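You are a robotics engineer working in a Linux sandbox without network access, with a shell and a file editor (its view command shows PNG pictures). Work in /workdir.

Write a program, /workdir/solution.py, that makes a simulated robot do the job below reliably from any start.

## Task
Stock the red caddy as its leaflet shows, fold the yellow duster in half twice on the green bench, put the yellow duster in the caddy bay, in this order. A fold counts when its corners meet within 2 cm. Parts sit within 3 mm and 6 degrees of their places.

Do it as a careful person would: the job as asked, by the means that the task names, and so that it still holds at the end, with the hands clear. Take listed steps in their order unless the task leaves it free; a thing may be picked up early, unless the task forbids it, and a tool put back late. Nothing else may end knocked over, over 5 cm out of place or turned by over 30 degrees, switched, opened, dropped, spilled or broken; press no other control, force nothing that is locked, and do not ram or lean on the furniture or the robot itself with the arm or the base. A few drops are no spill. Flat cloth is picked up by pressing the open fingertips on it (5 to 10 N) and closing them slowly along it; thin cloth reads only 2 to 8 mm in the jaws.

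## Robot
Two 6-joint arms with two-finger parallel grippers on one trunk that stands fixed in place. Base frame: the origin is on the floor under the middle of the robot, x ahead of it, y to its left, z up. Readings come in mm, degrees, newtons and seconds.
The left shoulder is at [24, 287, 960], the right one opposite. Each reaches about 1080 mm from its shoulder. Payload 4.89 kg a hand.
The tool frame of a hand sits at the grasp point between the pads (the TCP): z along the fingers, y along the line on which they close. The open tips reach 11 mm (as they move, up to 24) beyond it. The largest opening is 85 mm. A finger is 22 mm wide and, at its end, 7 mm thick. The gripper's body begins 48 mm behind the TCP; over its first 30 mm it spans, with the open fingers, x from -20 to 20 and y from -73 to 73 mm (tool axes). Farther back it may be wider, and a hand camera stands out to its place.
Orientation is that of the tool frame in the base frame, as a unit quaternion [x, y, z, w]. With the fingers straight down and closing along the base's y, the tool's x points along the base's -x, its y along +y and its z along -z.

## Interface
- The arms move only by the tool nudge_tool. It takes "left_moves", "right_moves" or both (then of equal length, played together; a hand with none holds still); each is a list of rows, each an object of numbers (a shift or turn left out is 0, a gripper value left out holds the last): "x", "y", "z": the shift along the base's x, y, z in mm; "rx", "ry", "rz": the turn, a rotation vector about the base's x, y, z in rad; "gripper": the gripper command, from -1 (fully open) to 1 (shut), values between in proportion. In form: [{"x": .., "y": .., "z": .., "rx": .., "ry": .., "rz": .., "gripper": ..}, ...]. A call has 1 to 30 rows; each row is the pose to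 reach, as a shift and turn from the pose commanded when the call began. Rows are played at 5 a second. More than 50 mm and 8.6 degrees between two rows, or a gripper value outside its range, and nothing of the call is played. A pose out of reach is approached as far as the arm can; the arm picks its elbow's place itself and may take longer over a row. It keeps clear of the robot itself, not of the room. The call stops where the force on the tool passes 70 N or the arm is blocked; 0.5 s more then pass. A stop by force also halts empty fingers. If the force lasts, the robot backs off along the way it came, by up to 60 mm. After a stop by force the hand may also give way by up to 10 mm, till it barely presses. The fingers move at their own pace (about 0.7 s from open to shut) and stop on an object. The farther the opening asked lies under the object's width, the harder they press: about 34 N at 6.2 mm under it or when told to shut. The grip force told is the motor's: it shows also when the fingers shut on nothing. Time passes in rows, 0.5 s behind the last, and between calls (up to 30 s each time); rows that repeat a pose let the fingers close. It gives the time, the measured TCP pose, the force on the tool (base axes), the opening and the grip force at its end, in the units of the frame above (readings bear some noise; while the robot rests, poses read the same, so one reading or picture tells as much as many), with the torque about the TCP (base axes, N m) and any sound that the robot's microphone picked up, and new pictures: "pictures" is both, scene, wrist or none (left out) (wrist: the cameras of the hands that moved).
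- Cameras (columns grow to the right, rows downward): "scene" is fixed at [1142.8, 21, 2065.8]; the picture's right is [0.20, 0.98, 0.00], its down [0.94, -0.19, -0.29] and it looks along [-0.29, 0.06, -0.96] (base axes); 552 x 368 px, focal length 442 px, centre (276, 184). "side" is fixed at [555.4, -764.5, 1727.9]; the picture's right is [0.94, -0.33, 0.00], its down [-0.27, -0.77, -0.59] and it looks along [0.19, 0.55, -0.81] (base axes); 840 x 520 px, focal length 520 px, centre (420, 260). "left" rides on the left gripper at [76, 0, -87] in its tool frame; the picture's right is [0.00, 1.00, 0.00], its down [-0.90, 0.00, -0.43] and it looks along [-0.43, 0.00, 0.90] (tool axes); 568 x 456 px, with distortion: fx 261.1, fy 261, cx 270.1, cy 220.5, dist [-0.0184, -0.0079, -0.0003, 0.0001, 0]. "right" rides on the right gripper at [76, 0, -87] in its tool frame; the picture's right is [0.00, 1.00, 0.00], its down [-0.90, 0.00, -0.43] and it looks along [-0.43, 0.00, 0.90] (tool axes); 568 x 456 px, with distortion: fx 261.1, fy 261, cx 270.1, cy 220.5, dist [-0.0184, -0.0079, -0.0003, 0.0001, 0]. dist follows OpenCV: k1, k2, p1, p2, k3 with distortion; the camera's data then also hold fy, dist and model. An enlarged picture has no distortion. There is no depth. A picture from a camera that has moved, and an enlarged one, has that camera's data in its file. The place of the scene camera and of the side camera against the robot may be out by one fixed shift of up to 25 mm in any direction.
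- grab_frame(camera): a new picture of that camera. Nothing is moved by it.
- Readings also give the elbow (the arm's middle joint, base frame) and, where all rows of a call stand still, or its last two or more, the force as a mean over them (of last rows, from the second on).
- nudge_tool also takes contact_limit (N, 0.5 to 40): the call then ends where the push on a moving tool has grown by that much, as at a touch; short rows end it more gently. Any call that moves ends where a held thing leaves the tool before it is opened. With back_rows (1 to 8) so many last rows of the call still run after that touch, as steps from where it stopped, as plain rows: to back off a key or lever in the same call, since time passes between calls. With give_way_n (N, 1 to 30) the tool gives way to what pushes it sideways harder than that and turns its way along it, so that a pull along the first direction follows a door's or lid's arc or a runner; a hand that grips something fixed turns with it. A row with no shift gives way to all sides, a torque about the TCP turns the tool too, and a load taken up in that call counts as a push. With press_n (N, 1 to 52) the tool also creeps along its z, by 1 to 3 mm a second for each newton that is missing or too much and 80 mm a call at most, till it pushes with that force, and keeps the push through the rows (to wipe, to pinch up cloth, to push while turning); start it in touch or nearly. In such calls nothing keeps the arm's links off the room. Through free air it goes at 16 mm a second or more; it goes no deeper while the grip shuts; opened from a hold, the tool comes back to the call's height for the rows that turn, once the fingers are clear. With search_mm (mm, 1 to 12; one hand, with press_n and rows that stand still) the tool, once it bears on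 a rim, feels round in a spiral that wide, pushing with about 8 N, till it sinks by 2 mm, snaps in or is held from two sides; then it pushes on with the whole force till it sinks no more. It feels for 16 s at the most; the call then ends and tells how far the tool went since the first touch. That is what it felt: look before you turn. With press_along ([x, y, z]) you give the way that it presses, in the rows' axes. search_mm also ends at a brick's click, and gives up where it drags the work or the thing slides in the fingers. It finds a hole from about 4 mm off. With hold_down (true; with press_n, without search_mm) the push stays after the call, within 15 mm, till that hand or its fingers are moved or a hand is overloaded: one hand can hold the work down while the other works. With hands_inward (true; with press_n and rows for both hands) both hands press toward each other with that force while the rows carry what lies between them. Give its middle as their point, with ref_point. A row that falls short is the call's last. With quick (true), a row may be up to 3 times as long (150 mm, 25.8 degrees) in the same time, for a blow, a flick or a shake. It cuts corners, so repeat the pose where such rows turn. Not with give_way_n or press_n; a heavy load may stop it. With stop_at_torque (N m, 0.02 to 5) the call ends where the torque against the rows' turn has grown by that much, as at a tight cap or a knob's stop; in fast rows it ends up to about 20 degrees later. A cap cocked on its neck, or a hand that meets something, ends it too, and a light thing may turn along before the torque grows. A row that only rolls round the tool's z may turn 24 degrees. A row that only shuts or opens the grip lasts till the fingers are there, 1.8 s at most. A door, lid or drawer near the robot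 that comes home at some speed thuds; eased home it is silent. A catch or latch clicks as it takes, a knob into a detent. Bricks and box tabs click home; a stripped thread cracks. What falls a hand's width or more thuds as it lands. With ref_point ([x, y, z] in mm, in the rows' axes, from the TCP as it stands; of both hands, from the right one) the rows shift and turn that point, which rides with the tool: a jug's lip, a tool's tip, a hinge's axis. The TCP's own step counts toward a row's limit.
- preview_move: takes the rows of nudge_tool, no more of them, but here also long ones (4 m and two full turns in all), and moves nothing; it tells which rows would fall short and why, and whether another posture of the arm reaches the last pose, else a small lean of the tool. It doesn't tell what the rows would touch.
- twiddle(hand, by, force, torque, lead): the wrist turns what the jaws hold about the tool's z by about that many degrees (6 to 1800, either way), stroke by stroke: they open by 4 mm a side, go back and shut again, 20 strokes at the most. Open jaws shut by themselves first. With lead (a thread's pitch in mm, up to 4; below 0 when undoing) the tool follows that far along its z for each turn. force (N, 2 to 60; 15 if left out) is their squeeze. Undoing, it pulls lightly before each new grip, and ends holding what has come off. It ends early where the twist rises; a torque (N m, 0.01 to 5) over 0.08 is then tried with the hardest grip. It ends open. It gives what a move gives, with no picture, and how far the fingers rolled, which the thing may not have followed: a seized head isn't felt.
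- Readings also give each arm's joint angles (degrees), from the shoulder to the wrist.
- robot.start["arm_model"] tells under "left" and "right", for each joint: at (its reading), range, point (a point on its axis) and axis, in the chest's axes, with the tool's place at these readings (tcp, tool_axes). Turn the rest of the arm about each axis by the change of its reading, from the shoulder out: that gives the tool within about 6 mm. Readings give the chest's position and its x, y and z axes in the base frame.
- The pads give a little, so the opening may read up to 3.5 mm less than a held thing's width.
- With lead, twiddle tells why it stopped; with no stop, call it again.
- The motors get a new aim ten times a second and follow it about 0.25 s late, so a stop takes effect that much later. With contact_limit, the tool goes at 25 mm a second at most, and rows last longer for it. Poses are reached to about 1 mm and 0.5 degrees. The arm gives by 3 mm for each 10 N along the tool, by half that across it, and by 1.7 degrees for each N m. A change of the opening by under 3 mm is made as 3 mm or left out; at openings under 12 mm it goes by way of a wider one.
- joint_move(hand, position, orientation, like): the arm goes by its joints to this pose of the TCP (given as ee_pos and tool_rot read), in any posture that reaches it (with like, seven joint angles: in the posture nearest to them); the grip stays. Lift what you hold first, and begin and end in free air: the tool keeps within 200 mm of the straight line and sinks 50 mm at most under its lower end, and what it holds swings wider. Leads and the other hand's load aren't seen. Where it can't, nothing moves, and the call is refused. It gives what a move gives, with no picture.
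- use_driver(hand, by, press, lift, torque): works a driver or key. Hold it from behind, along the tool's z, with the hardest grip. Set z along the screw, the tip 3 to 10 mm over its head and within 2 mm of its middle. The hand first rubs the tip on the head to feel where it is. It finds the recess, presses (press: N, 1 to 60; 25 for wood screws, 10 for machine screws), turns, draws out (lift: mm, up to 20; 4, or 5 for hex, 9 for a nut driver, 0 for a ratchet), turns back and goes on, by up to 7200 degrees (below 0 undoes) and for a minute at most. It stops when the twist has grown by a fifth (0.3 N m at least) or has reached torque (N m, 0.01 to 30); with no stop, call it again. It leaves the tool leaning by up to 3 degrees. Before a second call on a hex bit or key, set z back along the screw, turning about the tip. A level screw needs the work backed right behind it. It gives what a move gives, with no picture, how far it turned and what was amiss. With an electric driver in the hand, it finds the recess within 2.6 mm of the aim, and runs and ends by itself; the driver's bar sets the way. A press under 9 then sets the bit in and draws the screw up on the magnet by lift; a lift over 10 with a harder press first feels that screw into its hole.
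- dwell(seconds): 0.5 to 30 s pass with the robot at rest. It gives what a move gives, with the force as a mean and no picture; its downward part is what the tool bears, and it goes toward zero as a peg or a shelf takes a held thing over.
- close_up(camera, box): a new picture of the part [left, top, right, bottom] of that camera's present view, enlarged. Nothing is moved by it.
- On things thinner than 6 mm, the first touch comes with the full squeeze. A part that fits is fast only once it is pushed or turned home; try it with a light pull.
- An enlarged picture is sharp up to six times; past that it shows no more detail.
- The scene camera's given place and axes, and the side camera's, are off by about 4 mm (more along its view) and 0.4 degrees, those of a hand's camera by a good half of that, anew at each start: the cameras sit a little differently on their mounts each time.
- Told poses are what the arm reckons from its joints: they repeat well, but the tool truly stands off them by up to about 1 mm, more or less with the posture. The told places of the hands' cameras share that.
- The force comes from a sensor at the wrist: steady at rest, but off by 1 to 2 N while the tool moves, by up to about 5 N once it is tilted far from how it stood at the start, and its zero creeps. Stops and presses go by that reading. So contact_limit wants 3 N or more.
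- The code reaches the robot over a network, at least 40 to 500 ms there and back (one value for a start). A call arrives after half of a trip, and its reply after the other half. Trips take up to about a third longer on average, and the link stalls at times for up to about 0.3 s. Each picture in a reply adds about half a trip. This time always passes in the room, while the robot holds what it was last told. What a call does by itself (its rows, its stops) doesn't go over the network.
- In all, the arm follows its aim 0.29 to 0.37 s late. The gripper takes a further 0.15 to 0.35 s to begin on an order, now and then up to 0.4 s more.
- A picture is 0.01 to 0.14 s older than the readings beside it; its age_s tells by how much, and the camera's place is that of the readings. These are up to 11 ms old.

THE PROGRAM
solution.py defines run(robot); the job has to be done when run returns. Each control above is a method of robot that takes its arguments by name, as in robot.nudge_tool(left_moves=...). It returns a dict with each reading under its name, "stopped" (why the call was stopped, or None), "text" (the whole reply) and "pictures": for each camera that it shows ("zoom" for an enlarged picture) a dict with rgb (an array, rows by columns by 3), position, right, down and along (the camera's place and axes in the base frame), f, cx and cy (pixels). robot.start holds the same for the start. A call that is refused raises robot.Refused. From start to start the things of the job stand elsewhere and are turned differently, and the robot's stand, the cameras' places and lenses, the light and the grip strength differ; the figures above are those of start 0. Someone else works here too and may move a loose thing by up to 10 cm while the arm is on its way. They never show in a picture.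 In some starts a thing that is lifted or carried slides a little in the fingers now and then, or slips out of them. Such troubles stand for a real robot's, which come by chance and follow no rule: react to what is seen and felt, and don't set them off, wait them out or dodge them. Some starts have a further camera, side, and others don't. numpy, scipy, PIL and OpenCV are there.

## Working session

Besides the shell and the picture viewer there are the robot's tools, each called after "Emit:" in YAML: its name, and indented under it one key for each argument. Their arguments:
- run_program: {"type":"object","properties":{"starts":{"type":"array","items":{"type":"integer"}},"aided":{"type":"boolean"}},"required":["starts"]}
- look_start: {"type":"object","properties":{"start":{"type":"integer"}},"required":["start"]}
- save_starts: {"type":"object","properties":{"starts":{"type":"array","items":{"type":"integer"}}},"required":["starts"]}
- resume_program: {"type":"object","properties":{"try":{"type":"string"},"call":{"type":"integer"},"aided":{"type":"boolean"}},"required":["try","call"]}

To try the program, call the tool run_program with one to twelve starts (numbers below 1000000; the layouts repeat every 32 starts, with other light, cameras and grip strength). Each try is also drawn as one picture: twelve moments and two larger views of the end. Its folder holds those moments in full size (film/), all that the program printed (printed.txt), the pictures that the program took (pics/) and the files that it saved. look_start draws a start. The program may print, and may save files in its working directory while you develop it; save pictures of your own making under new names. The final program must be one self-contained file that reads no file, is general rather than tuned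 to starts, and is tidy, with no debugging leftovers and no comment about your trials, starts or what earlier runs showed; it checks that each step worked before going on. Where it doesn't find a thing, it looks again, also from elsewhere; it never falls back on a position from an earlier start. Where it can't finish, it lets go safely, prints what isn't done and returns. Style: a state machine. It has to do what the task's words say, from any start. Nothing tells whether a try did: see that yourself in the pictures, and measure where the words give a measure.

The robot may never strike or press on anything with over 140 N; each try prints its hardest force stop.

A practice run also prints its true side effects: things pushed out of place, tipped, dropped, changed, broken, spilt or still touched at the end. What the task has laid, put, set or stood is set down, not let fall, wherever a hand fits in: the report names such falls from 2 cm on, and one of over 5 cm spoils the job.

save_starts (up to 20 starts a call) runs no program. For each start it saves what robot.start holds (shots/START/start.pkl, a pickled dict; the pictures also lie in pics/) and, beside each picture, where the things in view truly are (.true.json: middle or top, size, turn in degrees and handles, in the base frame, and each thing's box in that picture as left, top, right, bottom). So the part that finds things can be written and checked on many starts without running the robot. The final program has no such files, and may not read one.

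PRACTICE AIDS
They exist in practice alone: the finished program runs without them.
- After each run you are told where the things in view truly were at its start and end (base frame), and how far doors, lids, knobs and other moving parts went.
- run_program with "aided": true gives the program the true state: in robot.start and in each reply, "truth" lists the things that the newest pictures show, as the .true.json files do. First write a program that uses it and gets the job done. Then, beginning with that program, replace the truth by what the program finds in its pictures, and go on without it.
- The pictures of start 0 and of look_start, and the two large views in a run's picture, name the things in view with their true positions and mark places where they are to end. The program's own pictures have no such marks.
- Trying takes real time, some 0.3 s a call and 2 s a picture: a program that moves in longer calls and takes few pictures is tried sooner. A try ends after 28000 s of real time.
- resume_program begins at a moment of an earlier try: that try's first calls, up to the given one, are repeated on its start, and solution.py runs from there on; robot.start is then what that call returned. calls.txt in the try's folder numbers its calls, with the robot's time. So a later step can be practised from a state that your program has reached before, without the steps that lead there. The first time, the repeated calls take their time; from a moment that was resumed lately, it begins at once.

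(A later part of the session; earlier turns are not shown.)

```bash
cd /workdir; cat src/60_place.py src/65_states.py src/70_stock.py
```

```text
# ---------------------------------------------------------------- what the robot knows of its place

PARKED = {"left": Pose(np.array([480.0, 520.0, 1050.0]), tool_axes(toward(180), 0)),
          "right": Pose(np.array([440.0, -560.0, 1050.0]), tool_axes(toward(180), 0))}
SAFE_Z = BENCH_Z + 135


class Workplace:
    """The robot at its bench, and where the things were last seen."""

    def __init__(self, robot):
        self.rig = Rig(robot)
        self.greens = {camera: bench_green(picture) for camera, picture in robot.start["pictures"].items()}
        self.mounts = {side: np.zeros(6) for side in SIDES}
        self.caddy = self.bench = None
        self.stands = {}

    def room(self, without=None):
        return Room(self.caddy, self.bench,
                    {bottle: stand for bottle, stand in self.stands.items() if bottle != without})

    def park(self, sides=SIDES):
        goals = {side: PARKED[side] for side in sides
                 if np.linalg.norm(self.rig.pose(side).pos - PARKED[side].pos) > 20}
        if goals:
            self.rig.travel(goals, SAFE_Z)

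    def go_alone(self, side, pose, opening=WIDEST_OPENING):
        """Take one empty hand somewhere, with the other one out of its way."""
        self.park([other for other in SIDES if other != side])
        self.rig.travel({side: pose}, SAFE_Z, opening)

    def rise(self, sides, height):
        """Lift the hands straight up until their fingertips are this high over the bench."""
        for _ in range(3):
            poses = {side: self.rig.pose(side) for side in sides}
            if not self.rig.move({side: [shifted(pose, max(BENCH_Z + height - lowest_point(pose, 0.0), 0.0) * UP)]
                                  for side, pose in poses.items()}, pace=25.0):
                return
        raise Setback("a hand cannot be lifted")

    def look(self, side):
        return View(self.rig.picture(side), self.greens[side], self.rig.pose(side), self.rig.opening(side),
                    self.mounts[side])

    def look_from(self, side, target, distance, heading, tilt):
        self.go_alone(side, viewpoint(self.room(), side, target, distance, heading, tilt))
        return self.look(side)

    def overview(self):
        """The fixed cameras' views, with the arms drawn back."""
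        self.park()
        return [View(self.rig.picture(camera), green) for camera, green in self.greens.items() if camera not in SIDES]


class State(Enum):
    FIND_CADDY = auto()
    SURVEY = auto()
    CHOOSE_BOTTLE = auto()
    HOVER = auto()
    GRASP = auto()
    CARRY = auto()
    LOWER = auto()
    RELEASE = auto()
    LET_GO = auto()
    ROLL_CLEAR = auto()
    MAKE_ROOM = auto()
    SEARCH_NEARBY = auto()
    SEARCH_BENCH = auto()
    INSPECT_RACK = auto()
    SEARCH_DUSTER = auto()
    MEASURE_DUSTER = auto()
    PINCH_CORNERS = auto()
    FOLD_SIDEWAYS = auto()
    ALIGN = auto()
    FOLD_AWAY = auto()
    STOW = auto()
    INSPECT_BAY = auto()
    DROP_CLOTH = auto()
    FINISH = auto()


# ---------------------------------------------------------------- the states that stock the caddy

# Views of the caddy and what stands around it: the target in its axes, distance, heading and tilt.
SURVEY_VIEWS = (((-58, -89, 0), 406, -80, 25), ((-82, 89, 0), 406, 100, 25),
                ((94, 34, 0), 274, 45, 25), ((-70, 0, 0), 330, 180, 25))
LEFT_HAND_VIEWS = (((40, -20, 0), 330, -80, 25), ((60, 60, 0), 300, -20, 25))
RETRY_TURNS = (0, 20, -20)
ROLL_FORCE = 4.0
SURE_MATCH = 0.33


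def offset_between(bottle, a, b):
    """How far either end of the bottle lies from one stand to the other."""
    top = bottle_height(bottle) * (a.axis - b.axis)
    return max(np.linalg.norm(a.foot - b.foot), np.linalg.norm(a.foot - b.foot + top))


def carried_along(pose, old, new):
    """The pose that is to the new stand what this one is to the old."""
    spin = Rotation.from_rotvec(np.cross(old.axis, new.axis)).as_matrix()
    return Pose(new.foot + spin @ (pose.pos - old.foot), spin @ pose.rot)


class Stocking:
    """Takes the bottles to their holes, one after the other."""

    def __init__(self, place):
        self.place, self.rig = place, place.rig
        self.seated, self.looks = set(), Counter()
        self.vain_searches, self.tried_spots = 0, []  # since a bottle was last taken
        self.bottle = self.plan = self.held = self.last_place = None

    # ---- helpers

    def waiting(self):
        return [bottle for bottle in BOTTLES if bottle not in self.seated]

    def survey_views(self, side, layout):
        """Views of places in the caddy's axes; each time that they are asked for, from other angles."""
        caddy, offset = self.place.caddy, RETRY_TURNS[self.looks[layout] % len(RETRY_TURNS)]
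        self.looks[layout] += 1
        return [self.place.look_from(side, caddy.to_base(target), distance, caddy.place[2] + heading + offset, tilt)
                for target, distance, heading, tilt in layout]

    def views_around(self, target):
        side = "right" if target[1] < self.place.caddy.origin[1] + 300 else "left"
        outward = heading_of(target - SHOULDER[side])
        views = [self.place.look_from(side, above(target, 20.0), 280.0, outward + heading, 40)
                 for heading in (-95, 0, 90)]
        self.follow_caddy(views, side)
        return views

    def free_places(self, bottle, centre, radius, ruled_out):
        """The places around the centre that are on the bench, not ruled out and not taken by another bottle."""
        places = around(centre, radius)
        places = places[(self.place.bench.inset(places) > 3)
                        & (self.place.caddy.to_local(places)[:, 0] < CADDY_FAR + 40)]
        taken = [(stand.foot, bottle_radius(other) + 5)
                 for other, stand in self.place.stands.items() if other != bottle]
        for spot, size in taken + [(spot, 100.0) for spot in ruled_out]:
            places = places[np.linalg.norm((places - spot)[:, :2], axis=1) > size]
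        return places

    def sight(self, bottle, views, centre, radius, fallen=False, ruled_out=()):
        """The bottle's stand around the centre as these views show it (or None), and its match."""
        places = self.free_places(bottle, centre, radius, ruled_out)
        if not len(places):
            return None, 0.0
        room = self.place.room(without=bottle)
        found = [find_standing(bottle, views, room, places)]
        if fallen:
            stand, score = find_fallen(bottle, views, room, places)
            found.append((stand, 0.9 * score * (not upright(stand))))
        stand, score = best_of(found)
        return (stand, score) if score > least_match(bottle) else (None, 0.0)

    def follow(self, bottle, view):
        """The bottle's stand in a close view: where it was last, or where it has rolled or was moved to."""
        last = self.place.stands[bottle]
        if not upright(last):
            stand, score = refine(bottle, last, [view], [left_of(last.axis)], [UP])
            return stand if score > least_match(bottle) else None
        stand, score = refine(bottle, last, [view], np.eye(3)[:2])
        return stand if score > SURE_MATCH else self.sight(bottle, [view], last.foot, 120.0)[0]

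    def in_seat(self, bottle, views, least=0.0):
        offset, score = seat_match(bottle, views, self.place.caddy)
        return score > max(least, least_match(bottle)) and offset < 5

    def follow_caddy(self, views, side):
        """Take note if the caddy was pushed or moved; gives whether these views show it where it is noted."""
        place = self.place
        starts = [place.caddy, search_caddy(views) or place.caddy]
        (near, _, near_share), (far, _, far_share) = (fit_caddy(views, start, place.mounts[side], 10.0, 0.05)
                                                      for start in starts)
        caddy, share = (far, far_share) if far_share > near_share + 0.1 else (near, near_share)
        if share > 0.45 and max(span(caddy.seat(bottle), place.caddy.seat(bottle)) for bottle in BOTTLES) > 2:
            place.caddy = caddy
            place.stands.update({bottle: Stand(caddy.seat(bottle), UP) for bottle in self.seated})
        return share > 0.45 or near_share > 0.27 and span(near.origin, place.caddy.origin) < 5

    def holds(self):
        """Whether the jaws are still shut on the bottle's body."""
        width = 2 * radius_at(self.bottle, self.plan.grasp.height)
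        return abs(self.rig.opening(self.plan.side) - width) < 4 and self.rig.squeezes(self.plan.side)

    def make_plan(self):
        """Into its hole if it is the bottle's turn and one grasp will do; else to a spare place first."""
        bottle, stand = self.bottle, self.place.stands[self.bottle]
        room = self.place.room(without=bottle)
        spare = [goal for goal in spare_stands(room, bottle) if not upright(stand) or span(goal.foot, stand.foot) > 40]
        if not upright(stand):
            goal_sets = [spare, spare_stands(room, bottle, (150, 210)), spare_stands(room, bottle, (-30, 30))]
        elif bottle == self.waiting()[0]:
            goal_sets = [[Stand(self.place.caddy.seat(bottle), UP)], spare]
        else:
            goal_sets = [spare]
        return first_plan(room, bottle, stand, goal_sets)

    # ---- states

    def find_caddy(self):
        place = self.place
        caddy = search_caddy(place.overview())
        for y in (-150.0, -400.0, 100.0):
            if caddy is None:
                place.go_alone("right", Pose(np.array([680.0, y, 1100.0]), tool_axes(toward(0), 25)))
                caddy = search_caddy([place.look("right")])
        if caddy is None:
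            raise Setback("the caddy is not to be seen")
        place.caddy, place.bench = caddy, Bench(caddy.to_base([-300, -600, 0]), caddy.place[2])
        return State.SURVEY

    def survey(self):
        place = self.place
        views = self.survey_views("right", SURVEY_VIEWS)
        caddy, mount, share = fit_caddy(views, search_caddy(views) or place.caddy, np.zeros(6), 20.0, 2.5)
        bench = find_bench(views, caddy)
        if share < 0.7 or bench is None:
            raise Setback("the caddy and the bench's edge do not show clearly")
        place.caddy, place.bench, place.mounts["right"] = caddy, bench, mount
        for bottle in sorted(BOTTLES, key=lambda bottle: -bottle_radius(bottle)):
            stand, _ = self.sight(bottle, views, caddy.origin, 450.0)
            if stand:
                place.stands[bottle] = stand
        _, mount, share = fit_caddy(self.survey_views("left", LEFT_HAND_VIEWS), caddy, np.zeros(6), 0.5, 2.5)
        if share > 0.6:
            place.mounts["left"] = mount
        return State.CHOOSE_BOTTLE

    def choose_bottle(self):
        if not self.waiting():
            return State.INSPECT_RACK
        self.bottle = self.waiting()[0]
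        return State.HOVER if self.bottle in self.place.stands else State.SEARCH_BENCH

    def hover(self):
        """Come over the bottle, until it is seen to rest where the plan has it."""
        place, bottle = self.place, self.bottle
        for _ in range(5):
            stand = place.stands[bottle]
            self.last_place = middle_of(bottle, stand)
            self.plan = plan = self.make_plan()
            if plan is None:
                return State.ROLL_CLEAR if abs(stand.axis[2]) < 0.3 else State.MAKE_ROOM
            lift = bottle_points(bottle, stand)[:, 2].max() + 40 - plan.pick.pos[2]
            place.go_alone(plan.side, shifted(plan.pick, lift * UP), 2 * bottle_radius(bottle) + plan.grasp.slack)
            seen = self.follow(bottle, place.look(plan.side))
            if seen is None:
                return State.SEARCH_NEARBY
            place.stands[bottle] = seen
            if offset_between(bottle, seen, stand) < (4 if upright(stand) else 7):
                self.plan = plan._replace(pick=carried_along(plan.pick, stand, seen))
                return State.GRASP
        raise Setback(f"the {bottle.name} does not stay in its place")

    def grasp(self):
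        place, bottle, plan = self.place, self.bottle, self.plan
        stand, width = place.stands[bottle], 2 * bottle_radius(bottle)
        self.rig.reach({plan.side: [plan.pick]}, pace=20.0, contact_limit=6)
        seen = self.follow(bottle, place.look(plan.side)) if upright(stand) else stand
        if seen is None or span(seen.foot, stand.foot) > 7:
            raise Setback(f"the {bottle.name} is not between the fingers")
        self.rig.settle(plan.side, carried_along(plan.pick, stand, seen))
        self.rig.grip([plan.side], [width + 8, width + 2, width - 3, 0, 0, 0])
        if not self.holds():
            raise Setback(f"the jaws did not shut on the {bottle.name}")
        hand = self.rig.pose(plan.side)
        self.held = Stand((seen.foot - hand.pos) @ hand.rot, seen.axis @ hand.rot)
        self.vain_searches, self.tried_spots = 0, []
        return State.CARRY

    def carry(self):
        plan = self.plan
        route = carry_route(self.place.room(without=self.bottle), plan.side, self.bottle, self.held,
                            self.rig.pose(plan.side), plan.place)
        self.rig.reach({plan.side: route}, pace=25.0, rest=1)
        self.rig.settle(plan.side, route[-1])
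        if not self.holds():
            raise Setback(f"the {self.bottle.name} has slipped")
        return State.LOWER

    def lower(self):
        """Let the bottle down until it touches; on the rim of its hole, feel for the way in."""
        plan, rig = self.plan, self.rig
        bottom = shifted(plan.place, -4 * UP)

        def is_down():
            return self.holds() and rig.pose(plan.side).pos[2] < plan.place.pos[2] + 12

        rig.move({plan.side: [bottom]}, pace=4.0, contact_limit=6)
        if self.holds() and not is_down():
            rig.grip([plan.side], [None] * 3, press_n=8, press_along=DOWN, search_mm=4)
        if not is_down():
            raise Setback(f"the {self.bottle.name} did not go down to its place")
        return State.RELEASE

    def release(self):
        place, bottle, plan = self.place, self.bottle, self.plan
        self.rig.grip([plan.side], [2 * bottle_radius(bottle) + RELEASE_SLACK] * 3)
        place.rise([plan.side], bottle_height(bottle) + 25)
        place.stands[bottle], self.last_place = plan.goal, middle_of(bottle, plan.goal)
        if span(plan.goal.foot, place.caddy.seat(bottle)) > 1:
            return State.CHOOSE_BOTTLE
        views = [place.look(plan.side)]
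        if not (self.follow_caddy(views, plan.side) and self.in_seat(bottle, views, SURE_MATCH)):
            return State.SEARCH_NEARBY
        self.seated.add(bottle)
        return State.CHOOSE_BOTTLE

    def let_go(self):
        """Set down on a clear spot what the jaws still hold, open them and draw the hand up."""
        place, bottle, side = self.place, self.bottle, self.plan.side
        hand = self.rig.pose(side)
        if self.rig.squeezes(side) and self.rig.opening(side) > 3:
            spots = [stand.foot for stand in spare_stands(place.room(without=bottle), bottle)]
            spot = min(spots, key=lambda spot: span(spot, hand.pos), default=hand.pos)
            self.rig.move({side: [shifted(hand, 32 * UP)]}, pace=15.0)
            self.rig.move({side: [Pose(above(spot, hand.pos[2] + 32 - BENCH_Z), hand.rot)]}, pace=15.0, contact_limit=5)
            over = self.rig.pose(side)
            drop = lowest_point(over, 0.0) - BENCH_Z - FLOOR_HEIGHT - 2
            self.rig.move({side: [shifted(over, -drop * UP)]}, pace=4.0, contact_limit=5)
        self.last_place = self.rig.pose(side).pos
        self.rig.grip([side], [2 * bottle_radius(bottle) + 12] * 4)
        place.rise([side], SAFE_Z - BENCH_Z)
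        return State.SEARCH_NEARBY

    def roll_clear(self):
        """Roll a lying bottle away from what keeps the fingers from its sides."""
        place, bottle, rig = self.place, self.bottle, self.rig
        side, pose, stroke = plan_roll(place.room(without=bottle), bottle, place.stands[bottle])
        place.go_alone(side, shifted(pose, 40 * UP), 0.0)
        rig.move({side: [shifted(pose, 10 * UP)]}, pace=10.0, contact_limit=5)
        rig.grip([side], [None] * 6, press_n=ROLL_FORCE, press_along=DOWN)
        rig.move({side: [shifted(rig.pose(side), stroke)]}, pace=2.0, rest=1, press_n=ROLL_FORCE, press_along=DOWN)
        place.rise([side], SAFE_Z - BENCH_Z)
        return State.SEARCH_NEARBY

    def make_room(self):
        """Turn to the nearest waiting neighbour, to set it out of the way."""
        middles = {bottle: middle_of(bottle, stand) for bottle, stand in self.place.stands.items()}
        gaps = {other: span(middles[other], middles[self.bottle])
                for other in self.waiting() if other in middles and other != self.bottle}
        if min(gaps.values(), default=np.inf) > 130:
            raise Setback(f"no hand can take the {self.bottle.name} where it is")
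        self.bottle = min(gaps, key=gaps.get)
        return State.HOVER

    def search_nearby(self):
        """Look from three sides at the place where the bottle was last."""
        place, bottle = self.place, self.bottle
        self.vain_searches += 1
        if self.vain_searches > 3:
            return State.SEARCH_BENCH
        views = self.views_around(self.last_place)
        stand, score = self.sight(bottle, views, self.last_place, 150.0, fallen=True)
        seat = place.caddy.seat(bottle)
        if span(seat, self.last_place) < 110 and self.in_seat(bottle, views, 0.9 * score):
            place.stands[bottle] = Stand(seat, UP)
            self.seated.add(bottle)
            return State.CHOOSE_BOTTLE
        if stand is None:
            return State.SEARCH_BENCH
        wrong_way = label_sense(bottle, stand, views) < (-0.15 if stand.axis[2] > 0.5 else 0.0)
        place.stands[bottle] = turned_over(bottle, stand) if wrong_way else stand
        return State.CHOOSE_BOTTLE

    def search_bench(self):
        """Look over the whole bench for the likeliest spot that has not been tried yet."""
        place, bottle = self.place, self.bottle
        place.stands.pop(bottle, None)
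        self.vain_searches = 0
        views = self.survey_views("right", SURVEY_VIEWS)
        views.append(place.look_from("left", place.caddy.to_base([0, 380, 0]), 420.0, 100, 15))
        stand, _ = self.sight(bottle, views, place.caddy.origin, 600.0, fallen=True, ruled_out=self.tried_spots)
        if stand is None:
            self.tried_spots = []
            raise Setback(f"the {bottle.name} is not to be seen")
        self.last_place = middle_of(bottle, stand)
        self.tried_spots.append(self.last_place)
        return State.SEARCH_NEARBY

    def inspect_rack(self):
        views = self.survey_views("right", (((HOLE_ROW, 0, 40), 260, 0, 40),))
        self.follow_caddy(views, "right")
        for bottle in BOTTLES:
            seat = self.place.caddy.seat(bottle)
            if (bottle in self.seated and not self.in_seat(bottle, views)
                    and not self.in_seat(bottle, self.views_around(seat))):
                self.seated.remove(bottle)
                self.bottle, self.last_place = bottle, seat
                return State.SEARCH_NEARBY
        return State.SEARCH_DUSTER
```

```bash
cd /workdir; cat src/75_fold.py src/80_job.py; cat exp/dbg.py; cat tools/st.py
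```

```text
# ---------------------------------------------------------------- the states that fold and stow the duster

PINCH_OPENING, PINCH_FORCE = 42.0, 7.0
SHOVE_FORCE, SHOVE_INSET = 8.0, 78.0
PINCH_INSET = (16.0, 13.0)  # from the hem that is lifted, and from the side hems
WIDE_HOLD, NARROW_HOLD = 269.0, 114.0
LAYING_HEADING = -84.0
OVERHANG = 15.0  # over the bench's edge: enough to take hold of, too little to droop
TIP_CLEARANCE, FACE_LEAN = 2.0, -60.0


class Folding:
    """Folds the duster sideways, then away from the robot, and lays it in the bay.

    Open, it is pinched up by two corners. Folded, it is pushed over the bench's edge
    and taken there by its faces, so that all layers are held.
    """

    def __init__(self, place):
        self.place, self.rig = place, place.rig
        self.sheet = self.last_place = None
        self.loose_corner = None  # the heading, from its middle, of the corner where the hems meet
        self.folds, self.shoves, self.flat_length, self.stowed = 0, 0, 0.0, False

    # ---- helpers

    def carry(self, hems, width, steps=1, **options):
        self.rig.reach(hem_paths(hems, width, steps), **options)

    def holds(self, side):
        return 0.8 < self.rig.opening(side) < 15

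    def check_hold(self):
        for side in SIDES:
            if not self.holds(side):
                raise Setback(f"the {side} hand does not hold the duster")

    def press_on_cloth(self, sides, opening, force):
        """Let the open fingertips down until each hand bears on the duster."""
        rig = self.rig
        for _ in range(4):
            rig.grip(sides, [opening] * 7, press_n=force, press_along=DOWN)
            if all(rig.push_down(side) > force / 2 and lowest_point(rig.pose(side), opening) < BENCH_Z + 12
                   for side in sides):
                return
        raise Setback("the fingertips did not come down on the duster")

    def shut_on_cloth(self, goals=None, **options):
        """Close both jaws in even steps, and go on if cloth that shifts between them halts the call."""
        for _ in range(3):
            here = {side: self.rig.pose(side) for side in SIDES}
            opening = max(map(self.rig.opening, SIDES))
            shares = [*np.linspace(0, 1, int(opening / 4.5) + 1)[1:], 1, 1]
            if not self.rig.play({side: [(blend(here[side], (goals or here)[side], share), (1 - share) * opening)
                                         for share in shares] for side in SIDES}, **options):
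                break
        self.check_hold()

    def corner(self, side, guess, direction, radius):
        found = find_corner(self.place.look(side), guess, unit(direction), radius)
        if found is None:
            raise Setback(f"the {side} hand's camera does not show the duster's corner")
        return found

    def look_at_sheet(self, target, distance, height=CLOTH_HEIGHT):
        """The duster as the left hand sees it from above; the hand follows until all of it shows."""
        for heading in (100, 100, 60, 140):
            view = self.place.look_from("left", target, distance, heading, 15)
            points, shown = yellow_outline([view], target, 420.0, 1.5, height)
            if len(points) < 150:
                return None
            if shown.all():
                return Sheet(points)
            target, distance = above(points.mean(axis=0), 0.0), max(distance, 420.0)
        return None

    def shove(self, start, goal, angle):
        """Press the open left hand on the duster, turn it by the angle and take it to the goal."""
        rig, opening = self.rig, 80.0
        first = 180.0 - angle / 2

        def pressing(point, heading, height):
            return tips_at(above(point, height), tool_axes(toward(heading), 0), opening)

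        self.place.go_alone("left", pressing(start, first, 60.0), opening)
        rig.reach({"left": [pressing(start, first, 18.0)]})
        self.press_on_cloth(["left"], opening, SHOVE_FORCE)
        height = lowest_point(rig.pose("left"), opening) - BENCH_Z
        path = [pressing(start, first + share * angle, height) for share in (0.5, 1.0)]
        rig.move({"left": path + [pressing(goal, first + angle, height)]}, pace=8.0, rest=1, press_n=SHOVE_FORCE)
        self.place.rise(["left"], 60.0)

    def take_by_faces(self):
        """Shut both hands on the hem that stands out over the edge; gives the place between them.

        The lower fingertips first rise under the hem, so that drooping layers are lifted, not crumpled.
        """
        bench, rig, opening = self.place.bench, self.rig, 56.0
        hold = bench.at_depth((self.sheet.near_left + self.sheet.near_right) / 2, -TIP_CLEARANCE)
        sin, cos = np.sin(np.radians(-FACE_LEAN)), np.cos(np.radians(-FACE_LEAN))
        shortfall = tip_reach(0) - tip_reach(opening)

        def hem(back, height, lean):
            return Hem(hold - back * bench.inward, bench.heading, height, lean)

        def lower_tips(back, height):
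            return hem(back - shortfall * sin - opening / 2 * cos, height - shortfall * cos + opening / 2 * sin,
                       FACE_LEAN)

        rig.travel(holding(hem(20, 100, -30), NARROW_HOLD), SAFE_Z, opening)
        self.carry([hem(25, 50, -35), hem(55, 45, FACE_LEAN), lower_tips(72, -24)], NARROW_HOLD)
        self.carry([lower_tips(4, -24)], NARROW_HOLD, pace=20.0, rest=1)
        self.carry([lower_tips(4, -1)], NARROW_HOLD, pace=4.0, rest=1)
        self.shut_on_cloth(holding(hem(0, 3, FACE_LEAN), NARROW_HOLD))
        return hold

    def go_on_from(self, sheet):
        """The next state, by where the duster lies and how often it looks folded."""
        self.sheet, self.last_place = sheet, sheet.middle
        if self.place.caddy.covers(sheet.middle):
            return State.INSPECT_BAY
        folds = sheet.folds()
        partly_over_edge = self.folds > 0 and self.place.bench.depth(sheet.corners).min() < 5
        if partly_over_edge and (folds is None or folds > self.folds):
            folds = self.folds
        if folds is None:
            raise Setback("the duster does not lie flat and square")
        self.folds = folds
        return State.PINCH_CORNERS if folds == 0 else State.ALIGN

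    # ---- states

    def search_duster(self):
        caddy = self.place.caddy
        points, _ = yellow_outline(self.place.overview(), caddy.to_base([0, 300, 0]), 600.0, 4.0)
        targets = [points.mean(axis=0)] if len(points) > 60 else []
        for target in targets + list(caddy.to_base([[0, 400, 0], [0, 650, 0], [0, 150, 0]])):
            sheet = self.look_at_sheet(target, 420.0)
            if sheet:
                return self.go_on_from(sheet)
        raise Setback("the duster is not to be seen")

    def measure_duster(self):
        sheet = self.look_at_sheet(self.last_place, 420.0 - 50 * self.folds)
        if not sheet:
            raise Setback("the duster is not where it was left")
        return self.go_on_from(sheet)

    def pinch_corners(self):
        sheet, rig = self.sheet, self.rig
        ahead = level(sheet.far_left + sheet.far_right - sheet.near_left - sheet.near_right)
        outward = {"left": left_of(ahead), "right": -left_of(ahead)}
        corners = {"left": sheet.near_left, "right": sheet.near_right}
        hems = {"left": level(sheet.far_left - sheet.near_left), "right": level(sheet.far_right - sheet.near_right)}

        def over(side, height):
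            spot = corners[side] + PINCH_INSET[0] * hems[side] - PINCH_INSET[1] * outward[side]
            return leaned(side, above(spot, height), tool_axes(outward[side], 0), ahead)

        rig.travel({side: over(side, 70.0) for side in SIDES}, SAFE_Z, PINCH_OPENING)
        for side in SIDES:
            seen = find_corner(self.place.look(side), corners[side], unit(outward[side] - ahead), 45.0)
            if seen is None or span(seen, corners[side]) > 12:
                raise Setback("the duster has moved")
            corners[side] = seen
        rig.reach({side: [over(side, 40.0), over(side, 16.0)] for side in SIDES})
        self.press_on_cloth(SIDES, PINCH_OPENING, PINCH_FORCE)
        self.shut_on_cloth(press_n=PINCH_FORCE, press_along=DOWN)
        return State.FOLD_SIDEWAYS

    def fold_sideways(self):
        """Hang the duster up, lay half of it down toward the caddy and bring the held hem back."""
        place, rig, bench = self.place, self.rig, self.place.bench
        left, right = (rig.pose(side).pos + tip_reach(0) * rig.pose(side).rot[:, 2] for side in SIDES)
        start, heading = above((left + right) / 2, 0.0), heading_of(left_of(right - left))
        beside = max(place.caddy.to_base([0, CADDY_HALF_WIDTH, 0])[1] + 35, 80.0) + FOLDED_SIZE
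        free = bench.at_depth(np.array([0.0, beside, BENCH_Z]), DUSTER_SIZE / 2 + 18)
        laying = bench.heading + LAYING_HEADING
        ends = [free + sign * DUSTER_SIZE / 2 * left_of(toward(laying)) for sign in (1, -1)]

        def hem(distance, height):
            return Hem(free + distance * toward(laying), laying, height, 0.0)

        self.carry([Hem(start, heading, 25.0, 0.0)], span(left, right), pace=12.0)
        self.carry([Hem(start, heading, 50.0, 0.0)], WIDE_HOLD, pace=12.0)
        self.check_hold()
        self.carry([Hem(start, heading, 50.0, 0.0), Hem(start + 60 * toward(heading), heading, 290.0, 0.0),
                    hem(0, 290.0)], WIDE_HOLD, 4, pace=25.0, rest=4)
        self.check_hold()
        self.last_place = free + FOLDED_SIZE / 2 * toward(laying)
        self.carry([hem(0, 290.0), hem(15, 258.0), hem(152, 120.0)], WIDE_HOLD, 3, pace=15.0)
        for leg in (((125, 120.0), (88, 98.0), (52, 52.0)), ((23, 14.0),)):
            side_way = left_of(toward(laying))
            ends = [self.corner(side, end, sign * side_way - toward(laying), 80.0)
                    for side, end, sign in zip(SIDES, ends, (1, -1))]
            free, laying = (ends[0] + ends[1]) / 2, heading_of(left_of(ends[1] - ends[0]))
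            self.check_hold()
            self.carry([hem(*place_on_leg) for place_on_leg in leg], WIDE_HOLD, pace=12.0)
        rig.grip(SIDES, [10, 20, 30, 40, 40])
        place.rise(SIDES, 80.0)
        self.folds = 1
        return State.MEASURE_DUSTER

    def align(self):
        """Turn and push the folded duster until the hem to be held stands out over the bench's edge."""
        sheet, bench = self.sheet, self.place.bench
        angle = (bench.heading - sheet.heading + 45) % 90 - 45
        if self.folds == 1:
            angle += 90 * (sheet.width > sheet.length)
        elif self.loose_corner is not None:
            angle += 90 * round(((bench.heading + 135 - self.loose_corner - angle + 180) % 360 - 180) / 90)
        spin = turn(UP, angle)
        turned = (sheet.corners - sheet.middle) @ spin.T
        near_hem = turned[np.argsort(turned @ bench.inward)[:2]].mean(axis=0)
        half_length = np.linalg.norm(near_hem)
        if bench.depth(sheet.corners).min() > 5:
            self.flat_length = 2 * half_length
        drooping = max(self.flat_length - 2 * half_length - 5, 0.0)
        overhang = drooping - bench.depth(sheet.middle + near_hem)
        leeway = self.shoves / 2
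        if abs(angle) < 3 + leeway and abs(overhang - OVERHANG) < 2 + leeway:
            self.shoves = 0
            return State.FOLD_AWAY if self.folds == 1 else State.STOW
        spot = sheet.middle + (near_hem + SHOVE_INSET * bench.inward) @ spin
        goal = bench.at_depth(spot, SHOVE_INSET + drooping - OVERHANG)
        self.shove(spot, goal, angle)
        self.shoves += 1
        self.last_place = goal + (half_length - SHOVE_INSET) * bench.inward
        if self.loose_corner is not None:
            self.loose_corner += angle
        return State.MEASURE_DUSTER

    def fold_away(self):
        """Take the near hem over to the far one."""
        sheet, bench, rig = self.sheet, self.place.bench, self.rig
        hold = self.take_by_faces()
        grip_depth = (hold - sheet.near_left) @ bench.inward
        far_hem = hold + sheet.far_left - sheet.near_left
        far_corner = sheet.far_left - 105 * bench.inward
        self.loose_corner = bench.heading + 45

        def hem(place, distance, height, lean):
            return Hem(place + distance * bench.inward, bench.heading, height, lean)

        self.carry([hem(hold, 0, 3, FACE_LEAN), hem(hold, -10, 60, -45), hem(hold, -60, 110, -25),
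                    hem(hold, -5, 150, -10)], NARROW_HOLD, 3, pace=15.0)
        for leg in (((-150, 145, -5), (-95, 115, 0), (-60, 66, 5)), ((-9 - grip_depth, 20, 12),)):
            self.check_hold()
            far_corner = self.corner("left", far_corner, bench.inward + bench.left, 70.0)
            far_hem = bench.at_depth(far_hem, bench.depth(far_corner))
            self.carry([hem(far_hem, *place) for place in leg], NARROW_HOLD, pace=12.0)
        rig.grip(SIDES, [12, 20, 30, 30])
        self.carry([hem(far_hem, 10 - grip_depth, 24, 10)], NARROW_HOLD, pace=8.0)
        self.place.rise(SIDES, 80.0)
        self.folds, self.last_place = 2, far_hem - FOLDED_SIZE / 2 * bench.inward
        return State.MEASURE_DUSTER

    def stow(self):
        """Carry the duster to the bay, let its far hem touch the floor and draw it out flat backward."""
        place, bench, caddy = self.place, self.place.bench, self.place.caddy
        hanging = FOLDED_SIZE - OVERHANG + TIP_CLEARANCE

        def in_bay(distance, height, lean=-40.0):
            return Hem(caddy.to_base([distance, leftward, 0]), caddy.place[2], height, lean)

        for leftward in (0, 15, 30, 45):  # as near to the bay's middle as the left arm reaches
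            if posture("left", holding(in_bay(58, hanging + 20), NARROW_HOLD)["left"]).stretch < 785:
                break
        hold = self.take_by_faces()
        self.carry([Hem(hold, bench.heading, 3.0, FACE_LEAN), Hem(hold, bench.heading, 60.0, -45.0),
                    Hem(hold + 40 * bench.inward, bench.heading, hanging + 70, -40.0),
                    in_bay(-30, hanging + 70), in_bay(58, hanging + 20)], NARROW_HOLD, 3, pace=20.0, rest=3)
        self.check_hold()
        self.carry([in_bay(58, hanging + 20), in_bay(40, hanging - 15), in_bay(-28, 55.0),
                    in_bay(-60, 24.0, -30.0)], NARROW_HOLD, 3, pace=12.0)
        self.rig.grip(SIDES, [12, 20, 20])
        self.carry([in_bay(-62, 24.0, -5.0), in_bay(-78, 36.0, -5.0)], NARROW_HOLD, 2, pace=6.0)
        self.carry([in_bay(-78, 170.0, -20.0)], NARROW_HOLD)
        self.last_place = in_bay(0, 0).middle
        return State.INSPECT_BAY

    def inspect_bay(self):
        caddy = self.place.caddy
        sheet = self.look_at_sheet(self.last_place, 320.0, FLOOR_HEIGHT + CLOTH_HEIGHT)
        if not sheet or np.any(np.abs(caddy.to_local(sheet.outline)[:, :2]) > np.add(BAY_HALF, 4)):
            raise Setback("the duster is not in the bay")
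        self.stowed, self.folds = True, sheet.folds() or 0
        return State.FINISH

    def drop_cloth(self):
        """Lower what the hands hold of the duster, open them and draw them up."""
        rig = self.rig
        if any(map(self.holds, SIDES)):
            drop = min(lowest_point(rig.pose(side), 40.0) - self.place.caddy.ground(rig.pose(side).pos)
                       for side in SIDES) - 25
            if drop > 0:
                rig.move({side: [shifted(rig.pose(side), -drop * UP)] for side in SIDES}, pace=20.0, contact_limit=6)
        rig.grip(SIDES, [20, 40, 40, 40])
        self.place.rise(SIDES, 80.0)
        return State.MEASURE_DUSTER


# ---------------------------------------------------------------- the state machine

# For each state: its action, the state that follows a setback, and how often it may be entered.
# Only states that begin with empty hands have a limit, so the run never ends with a thing held.
Step = namedtuple("Step", "action after_setback most_visits", defaults=[np.inf])


def steps_of(stocking, folding):
    return {
        State.FIND_CADDY: Step(stocking.find_caddy, State.FIND_CADDY, 4),
        State.SURVEY: Step(stocking.survey, State.FIND_CADDY),
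        State.CHOOSE_BOTTLE: Step(stocking.choose_bottle, State.FINISH),
        State.HOVER: Step(stocking.hover, State.SEARCH_NEARBY, 36),
        State.GRASP: Step(stocking.grasp, State.LET_GO),
        State.CARRY: Step(stocking.carry, State.LET_GO),
        State.LOWER: Step(stocking.lower, State.LET_GO),
        State.RELEASE: Step(stocking.release, State.LET_GO),
        State.LET_GO: Step(stocking.let_go, State.SEARCH_NEARBY),
        State.ROLL_CLEAR: Step(stocking.roll_clear, State.MAKE_ROOM, 12),
        State.MAKE_ROOM: Step(stocking.make_room, State.SEARCH_NEARBY, 8),
        State.SEARCH_NEARBY: Step(stocking.search_nearby, State.SEARCH_BENCH),
        State.SEARCH_BENCH: Step(stocking.search_bench, State.SEARCH_BENCH, 12),
        State.INSPECT_RACK: Step(stocking.inspect_rack, State.INSPECT_RACK, 8),
        State.SEARCH_DUSTER: Step(folding.search_duster, State.SEARCH_DUSTER, 5),
        State.MEASURE_DUSTER: Step(folding.measure_duster, State.SEARCH_DUSTER),
        State.PINCH_CORNERS: Step(folding.pinch_corners, State.DROP_CLOTH, 10),
        State.FOLD_SIDEWAYS: Step(folding.fold_sideways, State.DROP_CLOTH),
        State.ALIGN: Step(folding.align, State.DROP_CLOTH, 24),
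        State.FOLD_AWAY: Step(folding.fold_away, State.DROP_CLOTH, 6),
        State.STOW: Step(folding.stow, State.DROP_CLOTH, 4),
        State.INSPECT_BAY: Step(folding.inspect_bay, State.SEARCH_DUSTER, 3),
        State.DROP_CLOTH: Step(folding.drop_cloth, State.MEASURE_DUSTER),
    }


def left_undone(stocking, folding):
    undone = [f"the {bottle.name} is not in its hole" for bottle in stocking.waiting()]
    if folding.folds != 2:
        undone.append("the duster is not folded twice")
    if not folding.stowed:
        undone.append("the duster is not in the bay")
    return undone


def run(robot):
    place = Workplace(robot)
    stocking, folding = Stocking(place), Folding(place)
    steps, visits = steps_of(stocking, folding), Counter()
    state = State.FIND_CADDY
    while state is not State.FINISH and visits[state] < steps[state].most_visits:
        visits[state] += 1
        try:
            state = steps[state].action()
        except (Setback, robot.Refused) as setback:
            print(f"{state.name}: {setback}")
            state = steps[state].after_setback
    try:
        place.park()
    except (Setback, robot.Refused) as setback:
        print(f"The hands could not be drawn back: {setback}")
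    undone = left_undone(stocking, folding)
    print("Not done: " + "; ".join(undone) + "." if undone else "The job is done.")


# ---- debugging wrapper
import json as _json, time as _time
np.set_printoptions(precision=1, suppress=True, linewidth=200)
_T={}; _LOG=[]; _S={'state':'start','trail':[]}; QUIET=globals().get('QUIET',1)
_pic=Rig.picture
def _picture(self,camera):
    p=_pic(self,camera)
    for t in self.reading.get('truth') or []: _T[t['name']]=t
    _LOG.append(dict(tag=camera+' '+_S['state'],truth=self.reading.get('truth'),clock=self.reading['clock'],mounts={s:_S['place'].mounts[s].tolist() for s in SIDES},pose={s:[self.pose(s).pos.tolist(),self.pose(s).rot.tolist(),self.opening(s)] for s in SIDES}))
    _json.dump(_LOG,open('log.json','w')); return p
Rig.picture=_picture
def _note(*a):
    open('notes.txt','a').write(' '.join(str(x) for x in a)+'\n')
_play=Rig.play
def _playw(self,steps,**k):
    st=_play(self,steps,**k)
    if (st and not (_S['state']=='LOWER' and 'as was asked' in st) and not (_S['state']=='ALIGN' and 'left the tool' in st)) or 'search_mm' in k: _note('    stop',self.reading['clock'],list(k),st and st[11:90])
    for s in steps:
        if not st and 'press_n' not in k and np.linalg.norm(self.pose(s).pos-steps[s][-1][0].pos)>8: _note('  !! short',s,self.pose(s).pos,steps[s][-1][0].pos,len(steps[s]),self.reading["text"][-420:].replace('\n',' / '))
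    return st
Rig.play=_playw
def _cloth():
    t=_T.get('yellow duster')
    if not t: return ''
    c=np.array(t['own_corners']); D=lambda i,j: round(float(np.linalg.norm(c[i]-c[j])))
    return ' '.join('%d,%d,%d'%(p[0],p[1],p[2]-740) for p in c)+' top %d | %d %d | %d %d %d %d'%(t['top_z']-740,D(0,3),D(1,2),D(0,1),D(2,3),D(0,2),D(1,3))
_fc=find_corner
def find_corner(view,guess,direction,radius):
    r=_fc(view,guess,direction,radius); t=_T.get('yellow duster')
    if t:
        c=np.array(t['own_corners']); _note('    corner',r if r is None else r[:2],'guess',guess[:2],'err',None if r is None else (r-c[np.argmin(np.linalg.norm(c-r,axis=1))])[:2],_cloth(),[_S['place'].rig.opening(s) for s in SIDES])
    return r
def _ser(o):
    if isinstance(o,np.ndarray): return 'np.array(%r)'%o.round(5).tolist()
    if isinstance(o,Bottle): return 'BOTTLES[%d]'%[b.name for b in BOTTLES].index(o.name)
    if isinstance(o,tuple) and hasattr(o,'_fields'): return '%s(%s)'%(type(o).__name__,','.join(map(_ser,o)))
    if isinstance(o,Caddy): return 'Caddy(*%r)'%o.place.tolist()
    if isinstance(o,Bench): return 'Bench(%r,%r)'%(o.corner.tolist(),float(o.heading))
    if isinstance(o,Sheet): return 'Sheet(%s)'%_ser(o.outline.round(1))
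    if isinstance(o,dict): return ('Counter({%s})' if isinstance(o,Counter) else '{%s}')%','.join(_ser(k)+':'+_ser(v) for k,v in o.items())
    if isinstance(o,set): return 'set([%s])'%','.join(map(_ser,o))
    if isinstance(o,(list,tuple)): return '[%s]'%','.join(map(_ser,o))
    return repr(o.item() if isinstance(o,np.generic) else o)
_ls=label_sense
def label_sense(b,st,v):
    r=_ls(b,st,v); _note('    label',b.name,round(r,2)); return r
_steps=steps_of
def steps_of(stocking,folding):
    place=stocking.place; rig=place.rig; _S['place']=place
    for t in rig.reading.get('truth') or []: _T[t['name']]=t
    _LOG.append(dict(tag='start',truth=rig.reading.get('truth') or []))
    S=_steps(stocking,folding)
    def wrap(st,f):
        def g():
            open('states.txt','a').write('%s\t%s\t%s\n'%(st.name,rig.reading['clock'],_ser([{k:v for k,v in vars(o).items() if k not in ('rig','place')} for o in (place,stocking,folding)])))
            c0=place.caddy; _S['state']=st.name; t0=_time.time(); n=None
            try:
                n=f(); return n
            except Exception as e:
                _note('  !!',type(e).__name__,e); raise
            finally:
                b=stocking.bottle; x=''
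                if place.caddy is not c0 and st.value>2: _note('  !! caddy now',place.caddy.place)
                if st.value<=14 and b and st not in (State.CHOOSE_BOTTLE,State.INSPECT_RACK):
                    x=b.name[:5]; p=stocking.plan
                    if b in place.stands and b.name in _T: x+=' err %s tilt %s axis %s'%(middle_of(b,place.stands[b])-_T[b.name]['centre'],_T[b.name].get('tilt'),place.stands[b].axis.round(2).tolist())
                    if p and st==State.HOVER: x+=' %s %s score %.1f'%(p.side,tuple(p.grasp),p.score)
                    if st==State.STOW: x+=''
                    if p and st in (State.GRASP,State.CARRY,State.LOWER,State.LET_GO): x+=' w %.1f off %s F %s'%(rig.opening(p.side),rig.pose(p.side).pos-p.place.pos,rig.reading[p.side+'_force'])
                if st==State.SURVEY and place.bench: x='caddy %s bench %s %.1f mounts %s %s '%(place.caddy.place,place.bench.corner[:2],place.bench.heading,place.mounts['right'],place.mounts['left'])+' '.join('%s %.1f'%(b.name[:3],span(s.foot,_T[b.name]['centre']) if b.name in _T else -1) for b,s in place.stands.items())
                if st in (State.SEARCH_DUSTER,State.MEASURE_DUSTER,State.INSPECT_BAY) and folding.sheet:
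                    s=folding.sheet; x='%s hd %.1f %.0f x %.0f fill %.2f || %s'%(' '.join('%.0f,%.0f'%tuple(p[:2]) for p in s.corners),s.heading,s.length,s.width,s.area/s.length/s.width,_cloth())
                if st!=State.CHOOSE_BOTTLE: _note('%4.0f %3.0fs %d %s'%(rig.reading['clock'],_time.time()-t0,len(_LOG),st.name),x)
        return g
    S={k:v._replace(action=wrap(k,v.action)) for k,v in S.items()}
    if rig.reading['clock']>0.5:
        key=min(RESUME,key=lambda k:abs(k[0]-rig.reading['clock'])); name,vals=RESUME[key]; _note('resumed',key,name,rig.reading['clock'])
        for o,v in zip((place,stocking,folding),vals): vars(o).update(v)
        first=S[State.FIND_CADDY]; S[State.FIND_CADDY]=first._replace(action=lambda:(S.__setitem__(State.FIND_CADDY,first),State[name])[1])
    if 'hook' in globals(): hook(S,stocking,folding,place)
    return S
_tf=Folding.take_by_faces
def _take(self):
    r=_tf(self); _note('    faces',[self.rig.opening(s) for s in SIDES]); return r
Folding.take_by_faces=_take
_pc=Folding.press_on_cloth
def _pcw(self,sides,opening,force):
    rig=self.rig; g=rig.grip; L=[]
    def grip(*a,**k):
        r=g(*a,**k); L.append(' '.join('%.0fN/%.0f'%(rig.push_down(s),lowest_point(rig.pose(s),opening)-740) for s in sides)); return r
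    rig.grip=grip
    try: return _pc(self,sides,opening,force)
    finally:
        del rig.grip; _note('    press',' ; '.join(L))
Folding.press_on_cloth=_pcw
"""st.py runs : corners (depth,z) before STOW, jaw readings, end gap"""
import sys,glob,re,json
import numpy as np
R=[]
for run in sys.argv[1:]:
  for d in sorted(glob.glob('/workdir/runs/%s*'%run)):
    try: L=open(d+'/notes.txt').read().split('\n')
    except: continue
    last=None; faces=None; n=0
    for l in L:
        if 'faces' in l: faces=l.strip()[6:]; pre=last
        m=re.match(r' *(\d+) +\d+s \d+ (\w+) ?(.*)',l)
        if not m or '||' not in l or 'top' not in l: continue
        x=m.group(3); c=np.array([[int(v) for v in p.split(',')] for p in x.split('||')[1].split('top')[0].split()])
        if m.group(2)=='INSPECT_BAY' and faces:
            edge=597 if pre[0][:,0].mean()<610 else 647
            mx=round(max(np.linalg.norm(a-b) for a in c for b in c))
            R.append((pre[0][3][0]-edge,'%-14s seen %s | %s | jaws %s END %d'%(d.split('/')[-1],[int(p.split(',')[0])-edge for p in pre[1].split()[:2]],' '.join('%d,%d'%(p[0]-edge,p[2]) for p in pre[0]),faces,mx))); break
        last=(c,x)
for r in sorted(R): print(r[1])
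```

```bash
cd /workdir; ./mk exp/dbg.py; python3 -c "import ast;ast.parse(open('solution.py').read())"
```

```text
(no output)
```

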